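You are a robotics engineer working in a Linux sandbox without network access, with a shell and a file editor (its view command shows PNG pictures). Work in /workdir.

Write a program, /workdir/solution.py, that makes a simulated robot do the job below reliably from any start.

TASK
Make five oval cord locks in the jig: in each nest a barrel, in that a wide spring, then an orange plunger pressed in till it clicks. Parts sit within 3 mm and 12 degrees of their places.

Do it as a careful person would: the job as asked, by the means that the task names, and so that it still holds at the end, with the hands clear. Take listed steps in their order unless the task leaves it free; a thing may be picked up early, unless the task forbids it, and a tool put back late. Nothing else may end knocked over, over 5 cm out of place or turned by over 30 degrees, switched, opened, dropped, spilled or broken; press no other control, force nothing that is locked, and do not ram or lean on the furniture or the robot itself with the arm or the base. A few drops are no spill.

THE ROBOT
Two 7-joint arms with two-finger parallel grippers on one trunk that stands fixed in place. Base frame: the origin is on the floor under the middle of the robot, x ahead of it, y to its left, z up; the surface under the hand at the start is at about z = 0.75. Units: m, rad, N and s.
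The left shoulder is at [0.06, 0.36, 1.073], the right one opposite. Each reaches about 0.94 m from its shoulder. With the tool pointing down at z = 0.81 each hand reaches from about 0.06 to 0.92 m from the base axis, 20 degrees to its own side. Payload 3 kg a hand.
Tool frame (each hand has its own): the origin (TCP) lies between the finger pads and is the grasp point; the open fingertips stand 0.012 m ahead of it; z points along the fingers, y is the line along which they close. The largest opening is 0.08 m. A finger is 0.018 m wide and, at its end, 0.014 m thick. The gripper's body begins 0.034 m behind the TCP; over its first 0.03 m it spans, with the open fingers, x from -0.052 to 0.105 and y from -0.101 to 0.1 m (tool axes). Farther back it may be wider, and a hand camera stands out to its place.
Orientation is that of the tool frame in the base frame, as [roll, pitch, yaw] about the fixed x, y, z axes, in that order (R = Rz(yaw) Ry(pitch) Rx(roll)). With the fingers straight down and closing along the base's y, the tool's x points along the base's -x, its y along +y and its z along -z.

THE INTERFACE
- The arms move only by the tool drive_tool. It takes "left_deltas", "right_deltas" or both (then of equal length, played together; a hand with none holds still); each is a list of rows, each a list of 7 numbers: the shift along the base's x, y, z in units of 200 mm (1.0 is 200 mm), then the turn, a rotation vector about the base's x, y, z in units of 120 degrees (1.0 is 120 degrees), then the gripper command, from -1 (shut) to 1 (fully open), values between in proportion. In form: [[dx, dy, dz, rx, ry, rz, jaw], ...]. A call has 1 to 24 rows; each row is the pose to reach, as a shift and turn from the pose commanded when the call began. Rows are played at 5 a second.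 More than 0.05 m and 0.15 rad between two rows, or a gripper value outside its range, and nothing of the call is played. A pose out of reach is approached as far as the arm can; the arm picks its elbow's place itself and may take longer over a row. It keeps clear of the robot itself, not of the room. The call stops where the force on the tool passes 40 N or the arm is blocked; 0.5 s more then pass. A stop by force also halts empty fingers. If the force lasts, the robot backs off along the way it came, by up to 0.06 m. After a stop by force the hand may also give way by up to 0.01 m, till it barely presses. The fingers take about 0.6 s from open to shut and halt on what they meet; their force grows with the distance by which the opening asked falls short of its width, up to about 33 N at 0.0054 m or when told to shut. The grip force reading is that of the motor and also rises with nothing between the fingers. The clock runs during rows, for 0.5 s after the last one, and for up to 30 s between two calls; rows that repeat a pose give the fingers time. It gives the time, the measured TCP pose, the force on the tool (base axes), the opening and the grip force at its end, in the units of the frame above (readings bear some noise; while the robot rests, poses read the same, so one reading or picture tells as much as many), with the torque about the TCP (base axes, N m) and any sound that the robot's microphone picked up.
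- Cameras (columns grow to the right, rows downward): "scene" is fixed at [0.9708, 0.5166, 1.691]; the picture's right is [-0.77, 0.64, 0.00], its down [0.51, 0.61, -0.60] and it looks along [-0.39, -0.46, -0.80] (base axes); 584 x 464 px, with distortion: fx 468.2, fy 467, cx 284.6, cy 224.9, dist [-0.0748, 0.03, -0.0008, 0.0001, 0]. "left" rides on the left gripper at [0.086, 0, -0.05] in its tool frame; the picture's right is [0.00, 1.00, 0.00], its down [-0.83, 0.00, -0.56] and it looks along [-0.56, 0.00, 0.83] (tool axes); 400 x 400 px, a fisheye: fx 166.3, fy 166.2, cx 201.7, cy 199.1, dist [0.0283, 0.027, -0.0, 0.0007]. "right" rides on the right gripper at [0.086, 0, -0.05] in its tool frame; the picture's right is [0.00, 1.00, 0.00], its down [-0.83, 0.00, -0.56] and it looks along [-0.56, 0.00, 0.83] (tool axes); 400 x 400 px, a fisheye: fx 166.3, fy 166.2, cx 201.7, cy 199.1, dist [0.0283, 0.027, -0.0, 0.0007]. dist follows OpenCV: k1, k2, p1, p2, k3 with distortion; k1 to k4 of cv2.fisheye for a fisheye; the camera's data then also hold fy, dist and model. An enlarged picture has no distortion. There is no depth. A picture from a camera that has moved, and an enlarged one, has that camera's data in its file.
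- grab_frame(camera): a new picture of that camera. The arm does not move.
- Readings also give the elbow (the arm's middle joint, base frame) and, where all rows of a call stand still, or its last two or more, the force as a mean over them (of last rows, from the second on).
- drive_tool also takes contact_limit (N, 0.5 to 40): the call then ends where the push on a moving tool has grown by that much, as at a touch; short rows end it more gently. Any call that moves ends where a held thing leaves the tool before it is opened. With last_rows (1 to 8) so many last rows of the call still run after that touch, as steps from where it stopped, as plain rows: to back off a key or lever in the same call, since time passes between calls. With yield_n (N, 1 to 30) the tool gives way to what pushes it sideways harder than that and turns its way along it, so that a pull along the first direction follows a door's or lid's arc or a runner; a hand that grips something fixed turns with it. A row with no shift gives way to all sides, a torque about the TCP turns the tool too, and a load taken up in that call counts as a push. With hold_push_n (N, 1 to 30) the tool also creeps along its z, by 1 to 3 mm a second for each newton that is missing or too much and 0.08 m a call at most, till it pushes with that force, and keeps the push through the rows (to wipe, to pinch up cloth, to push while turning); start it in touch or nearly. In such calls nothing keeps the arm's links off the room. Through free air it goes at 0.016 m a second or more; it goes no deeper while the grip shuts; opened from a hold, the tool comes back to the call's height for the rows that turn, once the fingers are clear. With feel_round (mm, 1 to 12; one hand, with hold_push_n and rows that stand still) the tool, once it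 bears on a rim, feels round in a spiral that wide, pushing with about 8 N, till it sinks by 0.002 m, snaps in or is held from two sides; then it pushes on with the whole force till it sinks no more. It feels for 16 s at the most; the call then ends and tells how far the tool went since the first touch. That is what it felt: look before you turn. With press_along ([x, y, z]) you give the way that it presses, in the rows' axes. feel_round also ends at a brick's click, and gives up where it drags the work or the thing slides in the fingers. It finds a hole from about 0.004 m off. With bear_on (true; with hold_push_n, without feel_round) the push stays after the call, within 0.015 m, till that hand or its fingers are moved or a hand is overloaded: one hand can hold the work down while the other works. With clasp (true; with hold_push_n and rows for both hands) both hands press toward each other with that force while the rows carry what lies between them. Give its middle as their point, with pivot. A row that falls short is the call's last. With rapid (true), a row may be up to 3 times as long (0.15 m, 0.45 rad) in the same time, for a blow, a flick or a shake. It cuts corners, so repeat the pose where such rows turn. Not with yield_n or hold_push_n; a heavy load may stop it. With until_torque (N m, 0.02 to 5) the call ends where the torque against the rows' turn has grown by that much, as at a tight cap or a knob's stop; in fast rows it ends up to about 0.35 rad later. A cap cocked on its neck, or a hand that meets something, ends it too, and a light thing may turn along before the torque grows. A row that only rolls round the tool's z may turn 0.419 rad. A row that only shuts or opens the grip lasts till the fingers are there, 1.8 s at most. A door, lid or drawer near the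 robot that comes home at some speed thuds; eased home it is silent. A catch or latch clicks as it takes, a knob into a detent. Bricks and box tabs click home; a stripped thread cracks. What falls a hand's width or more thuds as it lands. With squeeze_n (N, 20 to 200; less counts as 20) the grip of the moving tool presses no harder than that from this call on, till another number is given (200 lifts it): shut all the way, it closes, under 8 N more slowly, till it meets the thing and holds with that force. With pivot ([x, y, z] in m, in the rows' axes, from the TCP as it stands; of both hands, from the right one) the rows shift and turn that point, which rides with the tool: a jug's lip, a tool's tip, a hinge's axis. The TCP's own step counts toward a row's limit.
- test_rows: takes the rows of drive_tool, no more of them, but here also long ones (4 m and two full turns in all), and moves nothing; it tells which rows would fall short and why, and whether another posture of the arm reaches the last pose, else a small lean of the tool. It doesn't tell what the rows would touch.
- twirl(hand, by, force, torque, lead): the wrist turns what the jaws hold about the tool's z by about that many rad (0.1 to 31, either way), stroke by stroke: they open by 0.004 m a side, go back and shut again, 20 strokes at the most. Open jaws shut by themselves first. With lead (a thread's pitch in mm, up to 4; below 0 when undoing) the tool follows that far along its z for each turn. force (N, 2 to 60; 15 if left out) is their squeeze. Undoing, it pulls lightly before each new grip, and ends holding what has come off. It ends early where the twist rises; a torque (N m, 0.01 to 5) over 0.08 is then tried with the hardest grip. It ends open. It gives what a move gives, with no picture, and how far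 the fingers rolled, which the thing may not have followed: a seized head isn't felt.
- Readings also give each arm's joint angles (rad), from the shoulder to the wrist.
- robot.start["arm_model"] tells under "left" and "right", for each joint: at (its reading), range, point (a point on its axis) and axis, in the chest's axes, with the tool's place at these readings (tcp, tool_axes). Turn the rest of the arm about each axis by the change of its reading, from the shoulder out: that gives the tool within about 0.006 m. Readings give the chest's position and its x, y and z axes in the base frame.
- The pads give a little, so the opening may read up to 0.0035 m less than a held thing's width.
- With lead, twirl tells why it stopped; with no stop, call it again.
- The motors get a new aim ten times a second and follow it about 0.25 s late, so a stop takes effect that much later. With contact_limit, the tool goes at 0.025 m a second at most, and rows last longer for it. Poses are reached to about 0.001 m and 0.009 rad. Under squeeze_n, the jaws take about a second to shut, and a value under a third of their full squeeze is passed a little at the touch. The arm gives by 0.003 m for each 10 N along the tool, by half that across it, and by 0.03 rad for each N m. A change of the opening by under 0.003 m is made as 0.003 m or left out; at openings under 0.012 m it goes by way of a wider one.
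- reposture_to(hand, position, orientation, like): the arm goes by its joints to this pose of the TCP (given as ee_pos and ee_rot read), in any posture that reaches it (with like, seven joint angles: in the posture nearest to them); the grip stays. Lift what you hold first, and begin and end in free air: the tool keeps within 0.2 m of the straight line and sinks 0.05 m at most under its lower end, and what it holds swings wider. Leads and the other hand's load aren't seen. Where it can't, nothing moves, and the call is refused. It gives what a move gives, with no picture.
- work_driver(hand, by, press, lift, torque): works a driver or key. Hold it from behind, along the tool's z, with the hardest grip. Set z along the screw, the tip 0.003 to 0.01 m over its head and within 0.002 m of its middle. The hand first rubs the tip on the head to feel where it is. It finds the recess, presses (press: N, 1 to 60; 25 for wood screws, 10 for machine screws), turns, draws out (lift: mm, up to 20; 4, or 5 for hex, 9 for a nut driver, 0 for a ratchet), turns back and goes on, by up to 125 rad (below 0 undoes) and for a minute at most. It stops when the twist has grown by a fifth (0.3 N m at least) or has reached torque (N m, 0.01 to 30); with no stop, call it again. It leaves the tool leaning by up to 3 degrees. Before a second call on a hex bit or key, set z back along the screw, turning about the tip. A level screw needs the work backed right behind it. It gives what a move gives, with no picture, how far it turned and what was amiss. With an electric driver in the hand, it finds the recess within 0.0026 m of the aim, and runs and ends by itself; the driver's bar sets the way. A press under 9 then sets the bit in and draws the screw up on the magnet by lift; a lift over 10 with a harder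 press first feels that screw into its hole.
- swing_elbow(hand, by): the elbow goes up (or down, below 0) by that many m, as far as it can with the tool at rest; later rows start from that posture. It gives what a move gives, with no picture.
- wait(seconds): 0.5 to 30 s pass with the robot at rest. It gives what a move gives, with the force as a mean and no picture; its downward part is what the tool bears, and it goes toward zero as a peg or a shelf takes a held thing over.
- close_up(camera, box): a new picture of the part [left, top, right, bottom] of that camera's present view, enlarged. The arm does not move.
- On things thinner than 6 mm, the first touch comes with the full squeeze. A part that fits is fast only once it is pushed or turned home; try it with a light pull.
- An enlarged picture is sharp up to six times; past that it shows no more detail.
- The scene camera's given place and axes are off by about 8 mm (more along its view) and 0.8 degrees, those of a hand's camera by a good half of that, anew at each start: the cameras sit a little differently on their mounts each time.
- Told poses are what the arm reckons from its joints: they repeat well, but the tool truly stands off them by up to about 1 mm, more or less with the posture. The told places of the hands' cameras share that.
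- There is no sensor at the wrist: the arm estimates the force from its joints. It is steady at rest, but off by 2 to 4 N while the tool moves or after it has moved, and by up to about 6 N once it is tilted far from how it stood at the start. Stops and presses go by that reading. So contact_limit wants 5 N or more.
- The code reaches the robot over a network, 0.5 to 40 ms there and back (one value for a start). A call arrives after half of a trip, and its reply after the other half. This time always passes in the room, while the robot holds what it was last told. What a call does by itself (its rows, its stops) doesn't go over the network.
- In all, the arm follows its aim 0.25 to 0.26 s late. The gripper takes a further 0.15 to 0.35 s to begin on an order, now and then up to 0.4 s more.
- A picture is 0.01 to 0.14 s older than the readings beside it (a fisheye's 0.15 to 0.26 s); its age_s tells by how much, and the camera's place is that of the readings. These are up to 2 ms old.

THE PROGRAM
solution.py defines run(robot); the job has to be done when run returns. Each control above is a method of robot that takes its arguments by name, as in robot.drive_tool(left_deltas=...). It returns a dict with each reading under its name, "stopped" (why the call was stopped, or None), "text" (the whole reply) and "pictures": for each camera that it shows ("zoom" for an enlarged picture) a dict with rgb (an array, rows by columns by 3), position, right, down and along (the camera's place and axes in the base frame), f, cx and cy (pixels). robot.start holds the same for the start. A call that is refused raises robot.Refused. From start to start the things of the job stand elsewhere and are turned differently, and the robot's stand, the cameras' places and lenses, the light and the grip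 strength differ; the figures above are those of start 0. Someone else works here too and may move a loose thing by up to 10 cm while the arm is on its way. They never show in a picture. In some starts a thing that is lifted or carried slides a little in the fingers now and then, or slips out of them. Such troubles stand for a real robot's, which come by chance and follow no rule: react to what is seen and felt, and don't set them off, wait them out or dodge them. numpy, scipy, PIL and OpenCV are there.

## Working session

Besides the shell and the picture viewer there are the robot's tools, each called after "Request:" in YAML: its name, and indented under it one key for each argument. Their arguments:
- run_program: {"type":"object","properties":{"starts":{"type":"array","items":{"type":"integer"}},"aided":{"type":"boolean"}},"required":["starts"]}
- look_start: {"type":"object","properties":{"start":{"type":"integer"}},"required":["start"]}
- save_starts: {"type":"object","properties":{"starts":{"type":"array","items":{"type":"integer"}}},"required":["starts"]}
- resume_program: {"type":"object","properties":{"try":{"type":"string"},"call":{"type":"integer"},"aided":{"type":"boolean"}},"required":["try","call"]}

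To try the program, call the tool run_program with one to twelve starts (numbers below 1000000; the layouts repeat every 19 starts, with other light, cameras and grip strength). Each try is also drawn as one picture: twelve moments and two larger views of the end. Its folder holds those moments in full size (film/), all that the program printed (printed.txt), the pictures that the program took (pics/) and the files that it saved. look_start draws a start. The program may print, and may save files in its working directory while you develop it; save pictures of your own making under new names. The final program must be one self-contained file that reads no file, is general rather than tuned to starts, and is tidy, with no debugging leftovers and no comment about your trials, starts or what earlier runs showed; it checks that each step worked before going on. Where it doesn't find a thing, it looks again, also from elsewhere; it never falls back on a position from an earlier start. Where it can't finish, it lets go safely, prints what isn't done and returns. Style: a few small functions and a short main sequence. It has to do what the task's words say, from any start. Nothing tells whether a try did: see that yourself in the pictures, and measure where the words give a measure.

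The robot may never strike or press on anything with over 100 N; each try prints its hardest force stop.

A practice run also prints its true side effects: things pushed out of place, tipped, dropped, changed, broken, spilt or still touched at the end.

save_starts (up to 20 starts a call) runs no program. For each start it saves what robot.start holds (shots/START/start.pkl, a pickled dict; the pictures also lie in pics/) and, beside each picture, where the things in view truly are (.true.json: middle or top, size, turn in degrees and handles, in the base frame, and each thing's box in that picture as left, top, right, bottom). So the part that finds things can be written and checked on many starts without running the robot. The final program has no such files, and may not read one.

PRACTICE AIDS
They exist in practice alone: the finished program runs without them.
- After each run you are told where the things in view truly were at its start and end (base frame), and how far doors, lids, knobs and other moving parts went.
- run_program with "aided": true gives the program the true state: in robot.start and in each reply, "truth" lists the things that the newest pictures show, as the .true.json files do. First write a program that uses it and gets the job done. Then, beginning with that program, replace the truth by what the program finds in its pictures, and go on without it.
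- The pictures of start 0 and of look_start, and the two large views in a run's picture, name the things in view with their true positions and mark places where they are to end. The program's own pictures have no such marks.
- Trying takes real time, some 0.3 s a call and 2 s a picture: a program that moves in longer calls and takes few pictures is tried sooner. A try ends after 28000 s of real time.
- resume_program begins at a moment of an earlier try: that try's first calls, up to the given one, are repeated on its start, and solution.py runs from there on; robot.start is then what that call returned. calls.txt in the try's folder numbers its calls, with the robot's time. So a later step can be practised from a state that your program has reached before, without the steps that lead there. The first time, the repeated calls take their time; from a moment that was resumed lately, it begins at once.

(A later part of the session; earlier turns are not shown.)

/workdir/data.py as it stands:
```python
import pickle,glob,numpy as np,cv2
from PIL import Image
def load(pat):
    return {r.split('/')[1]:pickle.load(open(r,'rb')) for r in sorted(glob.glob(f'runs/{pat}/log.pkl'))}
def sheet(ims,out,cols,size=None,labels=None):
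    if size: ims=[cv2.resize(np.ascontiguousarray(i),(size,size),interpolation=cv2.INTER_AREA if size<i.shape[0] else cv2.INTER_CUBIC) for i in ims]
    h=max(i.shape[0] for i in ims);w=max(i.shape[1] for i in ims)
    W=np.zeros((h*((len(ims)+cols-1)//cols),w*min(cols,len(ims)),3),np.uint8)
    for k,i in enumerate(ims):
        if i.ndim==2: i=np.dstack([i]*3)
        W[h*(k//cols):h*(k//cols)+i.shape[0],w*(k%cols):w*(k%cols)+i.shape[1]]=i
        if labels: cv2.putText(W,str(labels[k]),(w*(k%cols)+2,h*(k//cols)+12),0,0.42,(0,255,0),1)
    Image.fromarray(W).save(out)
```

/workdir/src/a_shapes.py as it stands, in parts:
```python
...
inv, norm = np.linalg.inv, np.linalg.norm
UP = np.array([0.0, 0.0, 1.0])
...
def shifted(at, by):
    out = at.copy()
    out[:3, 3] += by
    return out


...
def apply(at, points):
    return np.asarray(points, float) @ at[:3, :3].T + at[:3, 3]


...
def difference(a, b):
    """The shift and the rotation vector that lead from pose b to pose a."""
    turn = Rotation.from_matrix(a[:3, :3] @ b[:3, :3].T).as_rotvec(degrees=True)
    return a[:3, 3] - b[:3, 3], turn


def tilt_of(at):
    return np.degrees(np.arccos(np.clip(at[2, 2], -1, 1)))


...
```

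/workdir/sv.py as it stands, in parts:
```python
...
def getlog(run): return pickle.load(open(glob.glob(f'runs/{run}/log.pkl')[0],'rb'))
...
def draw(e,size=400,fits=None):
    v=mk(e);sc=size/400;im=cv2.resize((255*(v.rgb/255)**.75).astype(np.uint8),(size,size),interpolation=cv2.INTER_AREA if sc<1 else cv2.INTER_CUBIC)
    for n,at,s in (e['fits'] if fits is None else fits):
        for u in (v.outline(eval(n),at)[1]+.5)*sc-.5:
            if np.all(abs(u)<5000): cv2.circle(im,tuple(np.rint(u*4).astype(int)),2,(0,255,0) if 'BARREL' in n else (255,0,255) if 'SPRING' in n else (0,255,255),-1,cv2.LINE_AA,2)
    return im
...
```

Request:
run_program:
  starts: [2,1,3,4]
  aided: true

```text
start 2: the program ran to its end; ended at 364 s after 190 calls; force stops 0; side effects: none; picture: runs/009_start2/film.png
truly, at the start (base frame, m): oval barrel middle [0.724, -0.028, 0.773], turned -29.0 degrees; wide spring middle [0.718, -0.151, 0.766], turned 146.0 degrees; oval barrel middle [0.779, 0.156, 0.775], turned -168.0 degrees; wide spring middle [0.659, -0.081, 0.766], turned 60.0 degrees; oval barrel middle [0.63, -0.138, 0.773], turned -66.0 degrees; wide spring middle [0.779, 0.29, 0.757], turned 43.0 degrees; oval barrel middle [0.628, -0.192, 0.773], turned 142.0 degrees; wide spring middle [0.602, 0.081, 0.757], turned -46.0 degrees; oval barrel middle [0.615, -0.33, 0.773], turned -100.0 degrees; wide spring middle [0.835, 0.063, 0.766], turned -176.0 degrees; oval plunger middle [0.769, -0.314, 0.766], turned -143.0 degrees; oval plunger middle [0.697, -0.281, 0.766], turned 118.0 degrees; oval plunger middle [0.63, 0.027, 0.766], turned 102.0 degrees; oval plunger middle [0.702, -0.204, 0.766], turned -138.0 degrees; oval plunger middle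 [0.732, -0.101, 0.766], turned -92.0 degrees; cord lock barrel middle [0.836, 0.302, 0.758], turned -149.0 degrees
truly, at the end (base frame, m): oval barrel middle [0.785, -0.024, 0.785], turned -90.0 degrees; wide spring middle [0.718, -0.152, 0.766], turned 146.0 degrees; oval barrel middle [0.786, 0.022, 0.785], turned -90.0 degrees; wide spring middle [0.659, -0.081, 0.766], turned 60.0 degrees; oval barrel middle [0.786, -0.071, 0.785], turned -90.0 degrees; wide spring middle [0.779, 0.29, 0.757], turned 43.0 degrees; oval barrel middle [0.786, -0.116, 0.785], turned 91.0 degrees; wide spring middle [0.602, 0.081, 0.757], turned -46.0 degrees; oval barrel middle [0.785, -0.162, 0.785], turned -90.0 degrees; wide spring middle [0.835, 0.063, 0.766], turned -176.0 degrees; oval plunger middle [0.769, -0.314, 0.766], turned -143.0 degrees; oval plunger middle [0.697, -0.281, 0.766], turned 118.0 degrees; oval plunger middle [0.63, 0.027, 0.766], turned 102.0 degrees; oval plunger middle [0.702, -0.204, 0.766], turned -138.0 degrees; oval plunger middle [0.732, -0.101, 0.766], turned -92.0 degrees; cord lock board middle [0.725, -0.07, 0.759], turned -90.0 degrees
truly, parts that move: tall cupboard left door turns from 0 (shut) to 100 (open) degrees: 0 at the start, 0 to 0 on the way, 0 at the end
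 bring
    held = see_held(arm, shape, pick(move, part))
  File "solution.py", line 875, in see_held
    at, score = close_fit(shape, [view], guesses, slack, 7, view.camera)
                ~~~~~~~~~^^^^^^^^^^^^^^^^^^^^^^^^^^^^^^^^^^^^^^^^^^^^^^^
  File "solution.py", line 394, in close_fit
    at, score = best_fit(shape, views, spun, slack, reach=3.7 * step, axes=axes)
                ~~~~~~~~^^^^^^^^^^^^^^^^^^^^^^^^^^^^^^^^^^^^^^^^^^^^^^^^^^^^^^^^
  File "solution.py", line 1081, in new
    if post: post(r,*a,**k)
             ~~~~^^^^^^^^^^
  File "solution.py", line 1093, in _bf
    if hasattr(v,'idx'): _LOG[v.idx]['fits'].append((_name(sh),r[0],r[1]))
                                                     ~~~~~^^^^
  File "solution.py", line 1053, in _name
    return 'SUNK[%s]'%_name(sh.shape)
                            ^^^^^^^^
AttributeError: 'Coil' object has no attribute 'shape'

time 364 pics 73 cpu 72

start 1: the program ran to its end; ended at 2708 s after 1188 calls; force stops 0; side effects: none; picture: runs/009_start1/film.png
truly, at the start (base frame, m): oval barrel middle [0.536, 0.117, 0.773], turned 71.0 degrees; wide spring middle [0.486, 0.02, 0.756], turned 83.0 degrees; oval barrel middle [0.695, 0.216, 0.775], turned 17.0 degrees; wide spring middle [0.634, -0.039, 0.766], turned -158.0 degrees; oval barrel middle [0.57, -0.068, 0.773], turned -137.0 degrees; wide spring middle [0.544, 0.309, 0.757], turned -11.0 degrees; oval barrel middle [0.532, 0.173, 0.773], turned -165.0 degrees; wide spring middle [0.526, -0.052, 0.766], turned 21.0 degrees; oval barrel middle [0.618, -0.156, 0.773], turned 127.0 degrees; wide spring middle [0.708, 0.145, 0.766], turned 148.0 degrees; oval plunger middle [0.624, 0.076, 0.766], turned 113.0 degrees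; oval plunger middle [0.654, -0.199, 0.766], turned -153.0 degrees; oval plunger middle [0.62, -0.099, 0.766], turned -69.0 degrees; oval plunger middle [0.614, -0.293, 0.766], turned -136.0 degrees; oval plunger middle [0.582, -0.198, 0.766], turned -65.0 degrees; cord lock leaflet middle [0.776, -0.494, 0.883], turned -166.0 degrees
truly, at the end (base frame, m): oval barrel middle [0.556, 0.04, 0.773], turned 90.0 degrees; wide spring middle [0.486, 0.02, 0.756], turned 83.0 degrees; oval barrel middle [0.695, 0.216, 0.775], turned 17.0 degrees; wide spring middle [0.634, -0.039, 0.766], turned -158.0 degrees; oval barrel middle [0.686, 0.073, 0.785], turned 90.0 degrees; wide spring middle [0.544, 0.309, 0.757], turned -11.0 degrees; oval barrel middle [0.532, 0.173, 0.773], turned -165.0 degrees; wide spring middle [0.526, -0.052, 0.766], turned 21.0 degrees; oval barrel middle [0.685, -0.112, 0.785], turned 90.0 degrees; wide spring middle [0.708, 0.145, 0.766], turned 148.0 degrees; oval plunger middle [0.624, 0.076, 0.766], turned 113.0 degrees; oval plunger middle [0.654, -0.199, 0.766], turned -153.0 degrees; oval plunger middle [0.621, -0.099, 0.766], turned -69.0 degrees; oval plunger middle [0.614, -0.293, 0.766], turned -136.0 degrees; oval plunger middle [0.582, -0.198, 0.766], turned -65.0 degrees; tall cupboard left door middle [0.358, -0.801, 0.956], turned to 0.0 degrees (shut 0.0, open 100.0)
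truly, parts that move: tall cupboard left door turns from 0 (shut) to 100 (open) degrees: 0 at the start, 0 to 0 on the way, 0 at the end
Not done: nest 1 lacks its spring, nest 2 lacks its barrel, nest 3 lacks its barrel, nest 4 lacks its barrel, nest 5 lacks its spring
time 2708 pics 379 cpu 856

start 3: the program ran to its end; ended at 1741 s after 845 calls; force stops 0; side effects: none; picture: runs/009_start3/film.png
truly, at the start (base frame, m): oval barrel middle [0.531, 0.161, 0.76], turned -83.0 degrees; wide spring middle [0.574, 0.067, 0.766], turned 108.0 degrees; oval barrel middle [0.749, 0.138, 0.775], turned -102.0 degrees; wide spring middle [0.539, -0.027, 0.756], turned -101.0 degrees; oval barrel middle [0.674, 0.018, 0.773], turned -82.0 degrees; wide spring middle [0.625, 0.241, 0.766], turned 85.0 degrees; oval barrel middle [0.647, -0.115, 0.773], turned 174.0 degrees; wide spring middle [0.609, -0.106, 0.766], turned -132.0 degrees; oval barrel middle [0.642, 0.062, 0.773], turned 167.0 degrees; wide spring middle [0.569, -0.133, 0.766], turned -27.0 degrees; oval plunger middle [0.578, -0.314, 0.766], turned 145.0 degrees; oval plunger middle [0.603, -0.257, 0.766], turned -97.0 degrees; oval plunger middle [0.575, -0.19, 0.766], turned -90.0 degrees; oval plunger middle [0.553, -0.239, 0.763], turned -63.0 degrees; oval plunger middle [0.538, -0.072, 0.757], turned 161.0 degrees; cord lock barrel middle [0.786, 0.302, 0.758], turned -149.0 degrees
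truly, at the end (base frame, m): oval barrel middle [0.668, -0.035, 0.773], turned 49.0 degrees; wide spring middle [0.574, 0.067, 0.766], turned 108.0 degrees; oval barrel middle [0.604, -0.03, 0.773], turned -86.0 degrees; wide spring middle [0.539, -0.027, 0.756], turned -101.0 degrees; oval barrel middle [0.735, -0.024, 0.785], turned -90.0 degrees; wide spring middle [0.625, 0.241, 0.766], turned 85.0 degrees; oval barrel middle [0.735, -0.162, 0.785], turned 90.0 degrees; wide spring middle [0.609, -0.106, 0.766], turned -132.0 degrees; oval barrel middle [0.734, 0.023, 0.785], turned 91.0 degrees; wide spring middle [0.569, -0.133, 0.766], turned -27.0 degrees; oval plunger middle [0.578, -0.314, 0.766], turned 145.0 degrees; oval plunger middle [0.603, -0.257, 0.766], turned -97.0 degrees; oval plunger middle [0.575, -0.19, 0.766], turned -90.0 degrees; oval plunger middle [0.553, -0.239, 0.762], turned -62.0 degrees; oval plunger middle [0.538, -0.072, 0.757], turned 161.0 degrees; cord lock board middle [0.675, -0.07, 0.759], turned -90.0 degrees
truly, parts that move: tall cupboard left door turns from 0 (shut) to 100 (open) degrees: 0 at the start, 0 to 0 on the way, 0 at the end
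Looking again: the barrel slipped out of the fingers.
Stopped: row 1 steps farther than a row can; nothing moved.
Not done: nest 1 lacks its spring, nest 2 lacks its barrel, nest 3 lacks its barrel, nest 4 lacks its spring, nest 5 lacks its spring
time 1741 pics 275 cpu 432

start 4: the program ran to its end; ended at 2565 s after 1229 calls; force stops 0; side effects: none; picture: runs/009_start4/film.png
truly, at the start (base frame, m): oval barrel middle [0.514, 0.043, 0.773], turned -16.0 degrees; wide spring middle [0.747, 0.117, 0.757], turned -73.0 degrees; oval barrel middle [0.48, -0.106, 0.76], turned 81.0 degrees; wide spring middle [0.717, 0.138, 0.766], turned 43.0 degrees; oval barrel middle [0.693, 0.221, 0.775], turned -36.0 degrees; wide spring middle [0.719, 0.282, 0.766], turned 3.0 degrees; oval barrel middle [0.597, -0.286, 0.773], turned 138.0 degrees; wide spring middle [0.754, 0.181, 0.756], turned -107.0 degrees; oval barrel middle [0.575, 0.061, 0.773], turned 73.0 degrees; wide spring middle [0.63, 0.054, 0.766], turned -84.0 degrees; oval plunger middle [0.557, -0.207, 0.766], turned 19.0 degrees; oval plunger middle [0.607, -0.096, 0.766], turned -22.0 degrees; oval plunger middle [0.626, -0.031, 0.766], turned -56.0 degrees; oval plunger middle [0.532, -0.29, 0.766], turned 53.0 degrees; oval plunger middle [0.626, -0.173, 0.766], turned 31.0 degrees; cord lock board middle [0.625, -0.02, 0.759], turned -90.0 degrees
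truly, at the end (base frame, m): oval barrel middle [0.686, -0.066, 0.785], turned -90.0 degrees; wide spring middle [0.747, 0.117, 0.757], turned -73.0 degrees; oval barrel middle [0.575, 0.021, 0.773], turned -90.0 degrees; wide spring middle [0.717, 0.138, 0.766], turned 43.0 degrees; oval barrel middle [0.685, 0.026, 0.785], turned -90.0 degrees; wide spring middle [0.719, 0.282, 0.766], turned 3.0 degrees; oval barrel middle [0.685, -0.111, 0.785], turned 91.0 degrees; wide spring middle [0.754, 0.181, 0.756], turned -107.0 degrees; oval barrel middle [0.686, -0.02, 0.785], turned 90.0 degrees; wide spring middle [0.63, 0.054, 0.766], turned -84.0 degrees; oval plunger middle [0.557, -0.207, 0.766], turned 19.0 degrees; oval plunger middle [0.607, -0.096, 0.766], turned -22.0 degrees; oval plunger middle [0.626, -0.031, 0.766], turned -56.0 degrees; oval plunger middle [0.532, -0.29, 0.766], turned 53.0 degrees; oval plunger middle [0.626, -0.173, 0.766], turned 31.0 degrees; tall cupboard left door middle [0.358, -0.801, 0.956], turned to 0.0 degrees (shut 0.0, open 100.0)
truly, parts that move: tall cupboard left door turns from 0 (shut) to 100 (open) degrees: 0 at the start, 0 to 0 on the way, 0 at the end
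Looking again: what looked like a barrel is none.
Not done: nest 1 lacks its spring, nest 2 lacks its spring, nest 3 lacks its spring, nest 4 lacks its spring, nest 5 lacks its barrel
time 2565 pics 399 cpu 670
```

```bash
cd /workdir; grep -v 'fit #\|lower\|grip' runs/009_start1/log.txt | cut -c1-220 | head -20; echo; grep -v 'fit #\|lower\|grip' runs/009_start3/log.txt | cut -c1-220 | head -12; tail -22 runs/009_start3/log.txt | cut -c1-200
```

```text
 108.5 SURVEY cpu 37 b0.75(532,173) b0.74(536,117) b0.73(618,-156) b0.71(572,-67) b0.69(695,216) b0.48(676,86) b0.43(676,-16) b0.42(678,-56) b0.41(678,23) p0.83(624,76) p0.80(655,-200) p0.75(583,-196) p0.73(624,-98) p0.7
 121.1 PLAN barrel cpu 0.5 right yaw 37 lean 5 -> [ 684.7 -111.8  786.9] yaw 90 tilt 0 yaw 0 lean 5 held [-1.6  0.  10. ]
 164.9    test: left hand would fall short: row 10, 11, 12, 13, 14, 15, 16 (row 10: the arm would meet the other arm; short by 0.006 m and 0.017 rad; another posture 
 164.9    test: left hand would fall short: row 9, 10, 11, 12, 13, 14, 15, 16, 17, 18, 19, 20, 21 (row 9: the arm would meet the other arm; short by 0.04 m and 0.105 
 164.9 PLAN barrel cpu 3.3 right yaw 88 lean 20 -> [684.6  72.2 786.9] yaw 90 tilt 0 yaw -45 lean 20 held [ 8.4 -0.   8.8]
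 224.3 PLAN barrel cpu 6.2 None
 224.3 PLAN barrel cpu 0.6 left yaw -19 lean 0 -> [574.7   0.1 774.8] yaw -90 tilt 0 yaw 0 lean 0 held [0. 0. 9.]
 261.9 PLAN barrel cpu 4.3 None
 261.9 PLAN barrel cpu 0.5 left yaw -0 lean 0 -> [534.6  40.1 774.8] yaw 90 tilt 0 yaw 0 lean 0 held [0. 0. 8.]
 295.2 PLAN barrel cpu 6.2 None
 295.2 PLAN barrel cpu 0.5 left yaw -0 lean 0 -> [574.7 -19.9 774.8] yaw 90 tilt 0 yaw 0 lean -0 held [-0.  0.  9.]
 332.2 PLAN barrel cpu 4.2 None
 332.2 PLAN barrel cpu 0.5 left yaw -1 lean 0 -> [534.6  40.1 774.8] yaw 90 tilt 0 yaw 0 lean 0 held [0. 0. 9.]
 365.9 PLAN barrel cpu 5.7 None
 365.9 PLAN barrel cpu 0.5 left yaw -0 lean 0 -> [574.7 -19.9 774.8] yaw 90 tilt 0 yaw 0 lean -0 held [-0.  0.  9.]
 402.6 PLAN barrel cpu 4.0 None
 402.6 PLAN barrel cpu 0.5 left yaw -1 lean 0 -> [534.6  40.1 774.8] yaw 90 tilt 0 yaw 0 lean 0 held [ 0. -0.  9.]
 435.8 PLAN barrel cpu 5.7 None
 435.8 PLAN barrel cpu 0.5 left yaw -1 lean 0 -> [574.7 -19.9 774.8] yaw 90 tilt 0 yaw 0 lean -0 held [-0.  0.  9.]
 472.2 PLAN barrel cpu 4.3 None

 104.7 SURVEY cpu 32 b0.77(646,60) b0.74(647,-115) b0.69(674,18) b0.62(750,138) b0.61(532,162) b0.45(727,35) b0.45(725,-66) b0.43(727,-106) p0.89(538,-72) p0.83(604,-256) p0.82(579,-313) p0.79(575,-190) p0.64(552,-241) s
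 115.0 PLAN barrel cpu 0.5 right yaw 83 lean 5 -> [ 735.  -162.5  787.4] yaw 90 tilt 0 yaw 0 lean 5 held [-1.6  0.  10. ]
 161.3    test: left hand would fall short: row 11, 12, 13, 14, 15, 16, 17, 18, 19, 20, 21, 22, 23, 24 (row 11: the arm would meet the other arm; short by 0.056 m and
 161.3 PLAN barrel cpu 2.0 right yaw -37 lean 15 -> [735.  -24.5 787.4] yaw 90 tilt 0 yaw -45 lean 15 held [-1.   0.  11.9]
 212.7 PLAN barrel cpu 1.7 left yaw 18 lean 20 -> [735.   21.5 787.4] yaw 90 tilt 0 yaw -60 lean 20 held [ 8.4 -0.   9.8]
 259.3 PLAN barrel cpu 1.8 None
 259.3 PLAN barrel cpu 0.6 left yaw -12 lean 5 -> [625.  -10.5 775.3] yaw 90 tilt 0 yaw 0 lean 5 held [ 0.3 -0.   8. ]
 289.9 PLAN barrel cpu 3.2 None
 289.9 PLAN barrel cpu 0.5 left yaw -1 lean 5 -> [665.   29.5 775.3] yaw 90 tilt 0 yaw 0 lean 4 held [ 0.3 -0.   8. ]
 321.8 PLAN barrel cpu 2.7 None
 321.8 PLAN barrel cpu 0.5 left yaw 0 lean 5 -> [605.  -10.5 775.3] yaw 90 tilt 0 yaw 0 lean 5 held [ 0.3 -0.   8. ]
 353.5 PLAN barrel cpu 4.0 None
1594.6 PLAN barrel cpu 0.6 left yaw -0 lean 0 -> [625.   29.5 775.3] yaw 90 tilt 0 yaw 0 lean 0 held [0. 0. 9.]
1603.2   fit #256 pick/bring BARREL 0.78 [605.4 -30.  774.5] yaw 90 tilt 0 err [ 0.4 -0.   1.5] yaw -0 tilt 0
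1606.2   lower left -0.1
1608.1   grip 0.0 -> 24.8 [ 0.6  0.8  0.1  1.7 -0.1  0.7  0.7]
1609.6    STOP stopped in row 5 (left hand): the held thing left the tool; the commanded pose is now the measured one [[0.8, 0.2, -0.8]]
1609.6 MISHAP the barrel slipped out of the fingers
1611.6   grip 14.0 -> 14.0 [ 0.6  0.7  0.1  1.7 -0.1  0.7  0.7]
1687.3 SURVEY cpu 35 b0.76(604,-30) b0.62(533,163) b0.45(727,35) b0.42(749,41) b0.42(834,231) p0.89(538,-72) p0.84(605,-258) p0.84(576,-190) p0.81(579,-313) p0.63(553,-240) s0.76(539,-28) s0.74(575,66
1696.1   fit #268 see_fitted SUNK[BARREL] 0.15 [ 729.4 -113.5  787.9] yaw 73 tilt 4 err [-5.6 48.5  2.9] yaw -17 tilt 4
1701.3   fit #270 see_fitted SUNK[BARREL] 0.14 [729.5 -70.2 787.9] yaw 101 tilt 3 err [ -5.5 -46.2   2.9] yaw 11 tilt 3
1716.1   fit #272 inspect BARREL 0.68 [531.8 160.3 761.5] yaw -84 tilt 88 err [ 0.8 -0.7  1.5] yaw -1 tilt 1
1716.1    test: right hand would fall short: row 10, 11, 12, 13, 14, 15, 16, 17 (row 10: the arm would meet the other arm; short by 0.029 m and 0.017 rad; another pos
1716.1    test: right hand would fall short: row 10, 11, 12, 13, 14, 15, 16, 17, 18, 19, 20, 21, 22, 23, 24 (row 10: the arm would meet the other arm; short by 0.033 
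1716.1    test: left hand would fall short: row 24 (row 24: the arm is stretched; short by 0.008 m and 0.035 rad; another posture of the arm reaches the last pose)
1716.1    test: right hand would fall short: row 10, 11, 12, 13, 14, 15, 16, 17, 18, 19, 20, 21, 22, 23, 24 (row 10: the arm would meet the other arm; short by 0.038 
1716.1 PLAN barrel cpu 0.5 left yaw 6 lean 25 -> [ 735.  -116.5  787.4] yaw 90 tilt 0 yaw 167 lean -63 held [-7.6  0.  11.8]
1720.9   fit #273 pick/bring BARREL 0.73 [531.5 160.  761.2] yaw -84 tilt 88 err [ 0.5 -1.   1.2] yaw -1 tilt 1
1724.0   lower left 0.1
1725.7   grip 0.0 -> 23.8 [ 1.1  0.6 -0.6  2.5 -0.3 -0.3  1. ]
1727.2   fit #274 see_held/bring BARREL 0.56 [531.7 160.6 789. ] yaw -80 tilt 81 err [ 0.7 -0.4 -1. ] yaw 3 tilt -6
1734.9 MISHAP the left hand did not arrive: out of reach
1739.8   grip 29.8 -> 29.9 [ 0.3  1.1  0.5  0.9  2.8 -0.6 -0.4]
```

```bash
cd /workdir && cat > p4.py <<'EOF'
from sv import *
np.set_printoptions(precision=1)
N={'BARREL':'oval barrel','SPRING':'wide spring','HELD_SPRING':'wide spring','PLUNGER':'oval plunger'}
for r in sys.argv[1:]:
    L=getlog(r);prev=None;n=0
    for i,e in enumerate(L):
        if e['tag'].startswith('pick'): prev=None;n+=1; p0=e['fits'][-1][1]; prev=inv(shifted(e['tool'],-32*UP))@p0;pt=None
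        if e['tag'].startswith('see_held') and e['fits']:
            nm,at,s=e['fits'][-1];h=inv(e['tool'])@at
            T=[t for t in e['truth'] if t['name']==N[nm]]
            T=min(T,key=lambda t:norm(np.array(t['centre'])*1e3-at[:3,3])) if T else None
            th=apply(inv(e['tool']),np.array(T['centre'])*1e3) if T else None
            sh,tu=difference(h,prev)
            if norm(sh[[0,2]])>2 or norm(tu)>4 or (pt is not None and th is not None and norm(th-pt)>1.8): print(r,i,nm,e['tag'],'%.2f'%s,'shift',sh,'turn',tu,'true',pt,th,T and T['tilt'],'est',h[:3,3],'%.0f'%tilt_of(at))
            prev=h;pt=th
    print(r,n,'picks')
EOF
python p4.py 009_start1 009_start3 009_start4;  grep -v 'fit #\|lower\|grip' runs/009_start4/log.txt | cut -c1-220 | head -22; python - <<'EOF'
import pickle
s=pickle.load(open('/workdir/shots/2/start.pkl','rb'))
print(s.keys()); print(s['arm_model']['right'])
EOF
```

```text
009_start1 132 BARREL see_held/bring 0.74 shift [ 1.3  0.  -1.8] turn [ 0.   0.6 -0.1] true None [ 0.7 -0.1  8.1] 0 est [0.9 0.1 6.8] 1
009_start1 70 picks
009_start3 112 BARREL see_held/bring 0.73 shift [ 1.5  0.1 -1.5] turn [-0.1  0.9 -0.9] true None [ 1.7 -0.3  8.9] 0 est [1.2 0.1 8. ] 1
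009_start3 132 BARREL see_held/bring 0.71 shift [ 1.5  0.1 -1.5] turn [ 0.4  0.7 -0.1] true None [1.9 0.4 8.8] 0 est [1.1 0.1 7.9] 1
009_start3 172 BARREL see_held/bring 0.73 shift [ 2.1  0.1 -1.2] turn [-0.1  0.9 -0.1] true None [1.3 0.3 8.8] 0 est [1.3 0.1 8. ] 1
009_start3 207 BARREL see_held/bring 0.73 shift [ 0.7  0.6 -1.9] turn [-0.   0.3 -0.7] true None [0.2 0.5 8.6] 0 est [0.8 0.1 7.7] 1
009_start3 232 BARREL see_held/bring 0.73 shift [ 1.6 -0.1 -1.3] turn [-0.7 -0.2 -0.9] true None [1.1 0.8 9.3] 0 est [1.1 0.1 7.9] 1
009_start3 274 BARREL see_held/bring 0.56 shift [-0.1  0.9  2.3] turn [-3.9  7.2 -1.4] true None [-6.8  1.1 12.4] 87 est [-7.   0.7 13.5] 81
009_start3 46 picks
009_start4 87 BARREL see_held/bring 0.76 shift [ 1.9 -0.3 -0.9] turn [-0.1  0.7  0.4] true None [ 1.6 -0.5  9.2] 0 est [1.5 0.  8.5] 1
009_start4 97 BARREL see_held/bring 0.75 shift [ 2.4 -0.1 -2.4] turn [-0.1  0.3 -0.8] true None [1.8 0.8 7.1] 0 est [ 1.3 -0.   6.3] 0
009_start4 127 BARREL see_held/bring 0.74 shift [ 1.  -0.2 -2. ] turn [-0.1  0.3  0.1] true None [ 0.9 -0.3  8.7] 0 est [1.1 0.1 7.8] 0
009_start4 147 BARREL see_held/bring 0.73 shift [ 2.4  0.1 -0.8] turn [-0.1  0.2  0.2] true None [1.3 0.5 7.9] 0 est [1.5 0.1 7.6] 0
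009_start4 312 BARREL see_held/bring 0.76 shift [ 1.9 -0.3 -1. ] turn [-0.2  0.3  0.7] true None [1.  0.2 8.6] 0 est [1.1 0.1 8.3] 1
009_start4 327 BARREL see_held/bring 0.74 shift [ 1.5 -0.  -1.4] turn [0.4 0.4 0.8] true None [ 1.1 -0.   8.8] 0 est [1.3 0.1 8. ] 1
009_start4 342 BARREL see_held/bring 0.74 shift [ 2.   0.2 -0.6] turn [ 0.1  0.1 -0.4] true None [1.4 0.7 8.6] 0 est [0.9 0.1 8.6] 1
009_start4 68 picks
 106.5 SURVEY cpu 35 b0.76(480,-106) b0.71(693,222) b0.68(597,-287) b0.66(576,62) b0.64(513,43) b0.44(676,86) b0.43(700,-132) b0.43(674,-15) b0.42(678,23) b0.42(450,364) b0.40(676,-55) b0.40(701,93) p0.81(629,-29) p0.80(
 114.8 PLAN barrel cpu 1.3 right yaw 17 lean 15 -> [ 685.1 -111.4  786.4] yaw 90 tilt 0 yaw -30 lean 15 held [-3.9 -0.  11.9]
 157.5 PLAN barrel cpu 0.5 None
 157.5 PLAN barrel cpu 0.2 right yaw 172 lean -50 -> [535.1 -19.5 774.4] yaw 90 tilt 0 yaw -13 lean 42 held [0.7 0.  9. ]
 198.6 PLAN barrel cpu 7.1 None
 198.6 PLAN barrel cpu 0.5 right yaw 2 lean 0 -> [575.1   0.5 774.4] yaw 90 tilt 0 yaw 0 lean -0 held [-0. -0.  8.]
 236.2 PLAN barrel cpu 4.8 None
 236.2 PLAN barrel cpu 0.5 right yaw 1 lean 0 -> [535.1 -59.5 774.4] yaw 90 tilt 0 yaw 0 lean 0 held [0. 0. 9.]
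 270.2 MISHAP what looked like a barrel is none
 350.8 SURVEY cpu 38 b0.71(593,-2) b0.70(695,223) b0.66(576,61) b0.64(514,43) b0.44(676,86) b0.42(450,364) b0.40(665,-131) p0.79(559,-206) p0.79(626,-174) p0.78(631,-28) p0.77(533,-290) p0.76(611,-96) s0.70(719,282) s0.6
 391.7    test: right hand would fall short: row 11, 12, 13, 14, 15, 16, 17, 18, 19, 20, 21, 22, 23, 24 (row 11: the arm would meet the other arm; short by 0.067 m an
 391.7 PLAN barrel cpu 0.5 left yaw 76 lean 5 -> [685.1 -65.4 786.5] yaw 90 tilt 0 yaw 0 lean 5 held [ 0.4 -0.  10. ]
 435.0 PLAN barrel cpu 0.5 left yaw -17 lean 5 -> [685.1 -19.4 786.5] yaw -90 tilt 0 yaw 0 lean 5 held [1.4 0.  9. ]
 477.8 PLAN barrel cpu 0.5 left yaw 55 lean 5 -> [685.1  26.6 786.5] yaw 90 tilt 0 yaw 0 lean 4 held [0.3 0.  9. ]
 521.6 PLAN barrel cpu 2.7 None
 521.6 PLAN barrel cpu 0.5 left yaw 88 lean 0 -> [535.1  20.5 774.4] yaw 90 tilt 0 yaw 0 lean -0 held [-0. -0.  8.]
 558.3 PLAN barrel cpu 3.5 None
 558.3 PLAN barrel cpu 0.5 left yaw -0 lean 0 -> [555.1 -39.5 774.4] yaw 90 tilt 0 yaw 0 lean 0 held [0. 0. 9.]
 597.3 PLAN barrel cpu 3.4 None
 597.3 PLAN barrel cpu 0.5 right yaw 0 lean 0 -> [535.1  40.5 774.4] yaw 90 tilt 0 yaw 0 lean 0 held [0. 0. 9.]
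 636.6 PLAN barrel cpu 3.6 None
 636.6 PLAN barrel cpu 0.5 left yaw -0 lean 0 -> [555.1 -19.5 774.4] yaw 90 tilt 0 yaw 0 lean 0 held [0. 0. 8.]
dict_keys(['stopped', 'text', 'time_s', 'left_ee_pos', 'left_ee_rot', 'left_contact_force', 'left_wrist_torque', 'left_grip_width', 'left_grip_force', 'left_joint angles', 'left_elbow', 'right_ee_pos', 'right_ee_rot', 'right_contact_force', 'right_wrist_torque', 'right_grip_width', 'right_grip_force', 'right_joint angles', 'right_elbow', 'chest position', 'chest axes', 'pictures', 'arm_model'])
{'at': [0.11345, -0.28082, 0.15149, 2.3904, 0.04939, 1.03027, 0.23318], 'range': [[-2.86234, 2.86234], [-1.72788, 1.72788], [-2.86234, 2.86234], [0.10472, 3.03687], [-2.86234, 2.86234], [-0.57596, 3.12414], [-3.64774, 2.07694]], 'point': [[0.06, -0.36, 0.0], [0.06, -0.36, 0.0], [-0.027, -0.3699, 0.3036], [0.0494, -0.3487, 0.3262], [0.4099, -0.2586, 0.199], [0.4099, -0.2586, 0.199], [0.4954, -0.2382, 0.0919]], 'axis': [[0.0, 0.0, 1.0], [-0.1132, 0.9936, 0.0], [-0.2754, -0.0314, 0.9608], [-0.256, 0.9658, -0.0418], [0.8337, 0.1986, -0.5153], [-0.2315, 0.9728, 0.0004], [-0.0008, 0.0003, -1.0]], 'slides': [False, False, False, False, False, False, False], 'tcp': [0.4954, -0.2382, -0.0081], 'tool_axes': [[-1.0, -0.0005, 0.0008], [-0.0005, 1.0, 0.0003], [-0.0008, 0.0003, -1.0]]}
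```

```bash
cd /workdir && sed -n '/157.5 PLAN barrel cpu 0.2/,/198.6 PLAN/p' runs/009_start4/log.txt | cut -c1-200; python - <<'EOF'
from sv import *
a=getlog('009_start3');b=getlog('009_start4')
sheet([draw(a[i],340) for i in (256,272,273,274)]+[draw(b[i],340) for i in (31,32,33,34,35,44,45)],'pics/a.png',6)
EOF
```

```text
 157.5 PLAN barrel cpu 0.2 right yaw 172 lean -50 -> [535.1 -19.5 774.4] yaw 90 tilt 0 yaw -13 lean 42 held [0.7 0.  9. ]
 166.9   fit #31 pick/bring BARREL 0.76 [ 480.  -106.   761.2] yaw -98 tilt 92 err [ 0.  -0.   1.2] yaw 1 tilt -0
 169.9   lower left -0.7
 171.8   grip 0.0 -> 24.3 [ 0.6  0.5  0.1  2.4 -2.1  0.7 -0.3]
 173.3   fit #32 see_held/bring BARREL 0.76 [ 480.2 -106.3  791.3] yaw -99 tilt 93 err [ 0.2 -0.3  0.3] yaw 0 tilt 1
 182.3   fit #33 see_held/set_down BARREL 0.74 [534.6 -19.  789.4] yaw 90 tilt 0 err [0.6 0.  0.4] yaw -1 tilt -2
 185.5   lower left -0.0
 187.2   grip 30.3 -> 30.3 [ 1.7  1.1 -0.8  2.2  0.7 -0.1  0.8]
 198.6   fit #35 inspect BARREL 0.69 [535.8 -20.2 774.4] yaw 92 tilt 1 err [-0.2 -0.2  1.4] yaw 1 tilt 1
 198.6 PLAN barrel cpu 7.1 None
```

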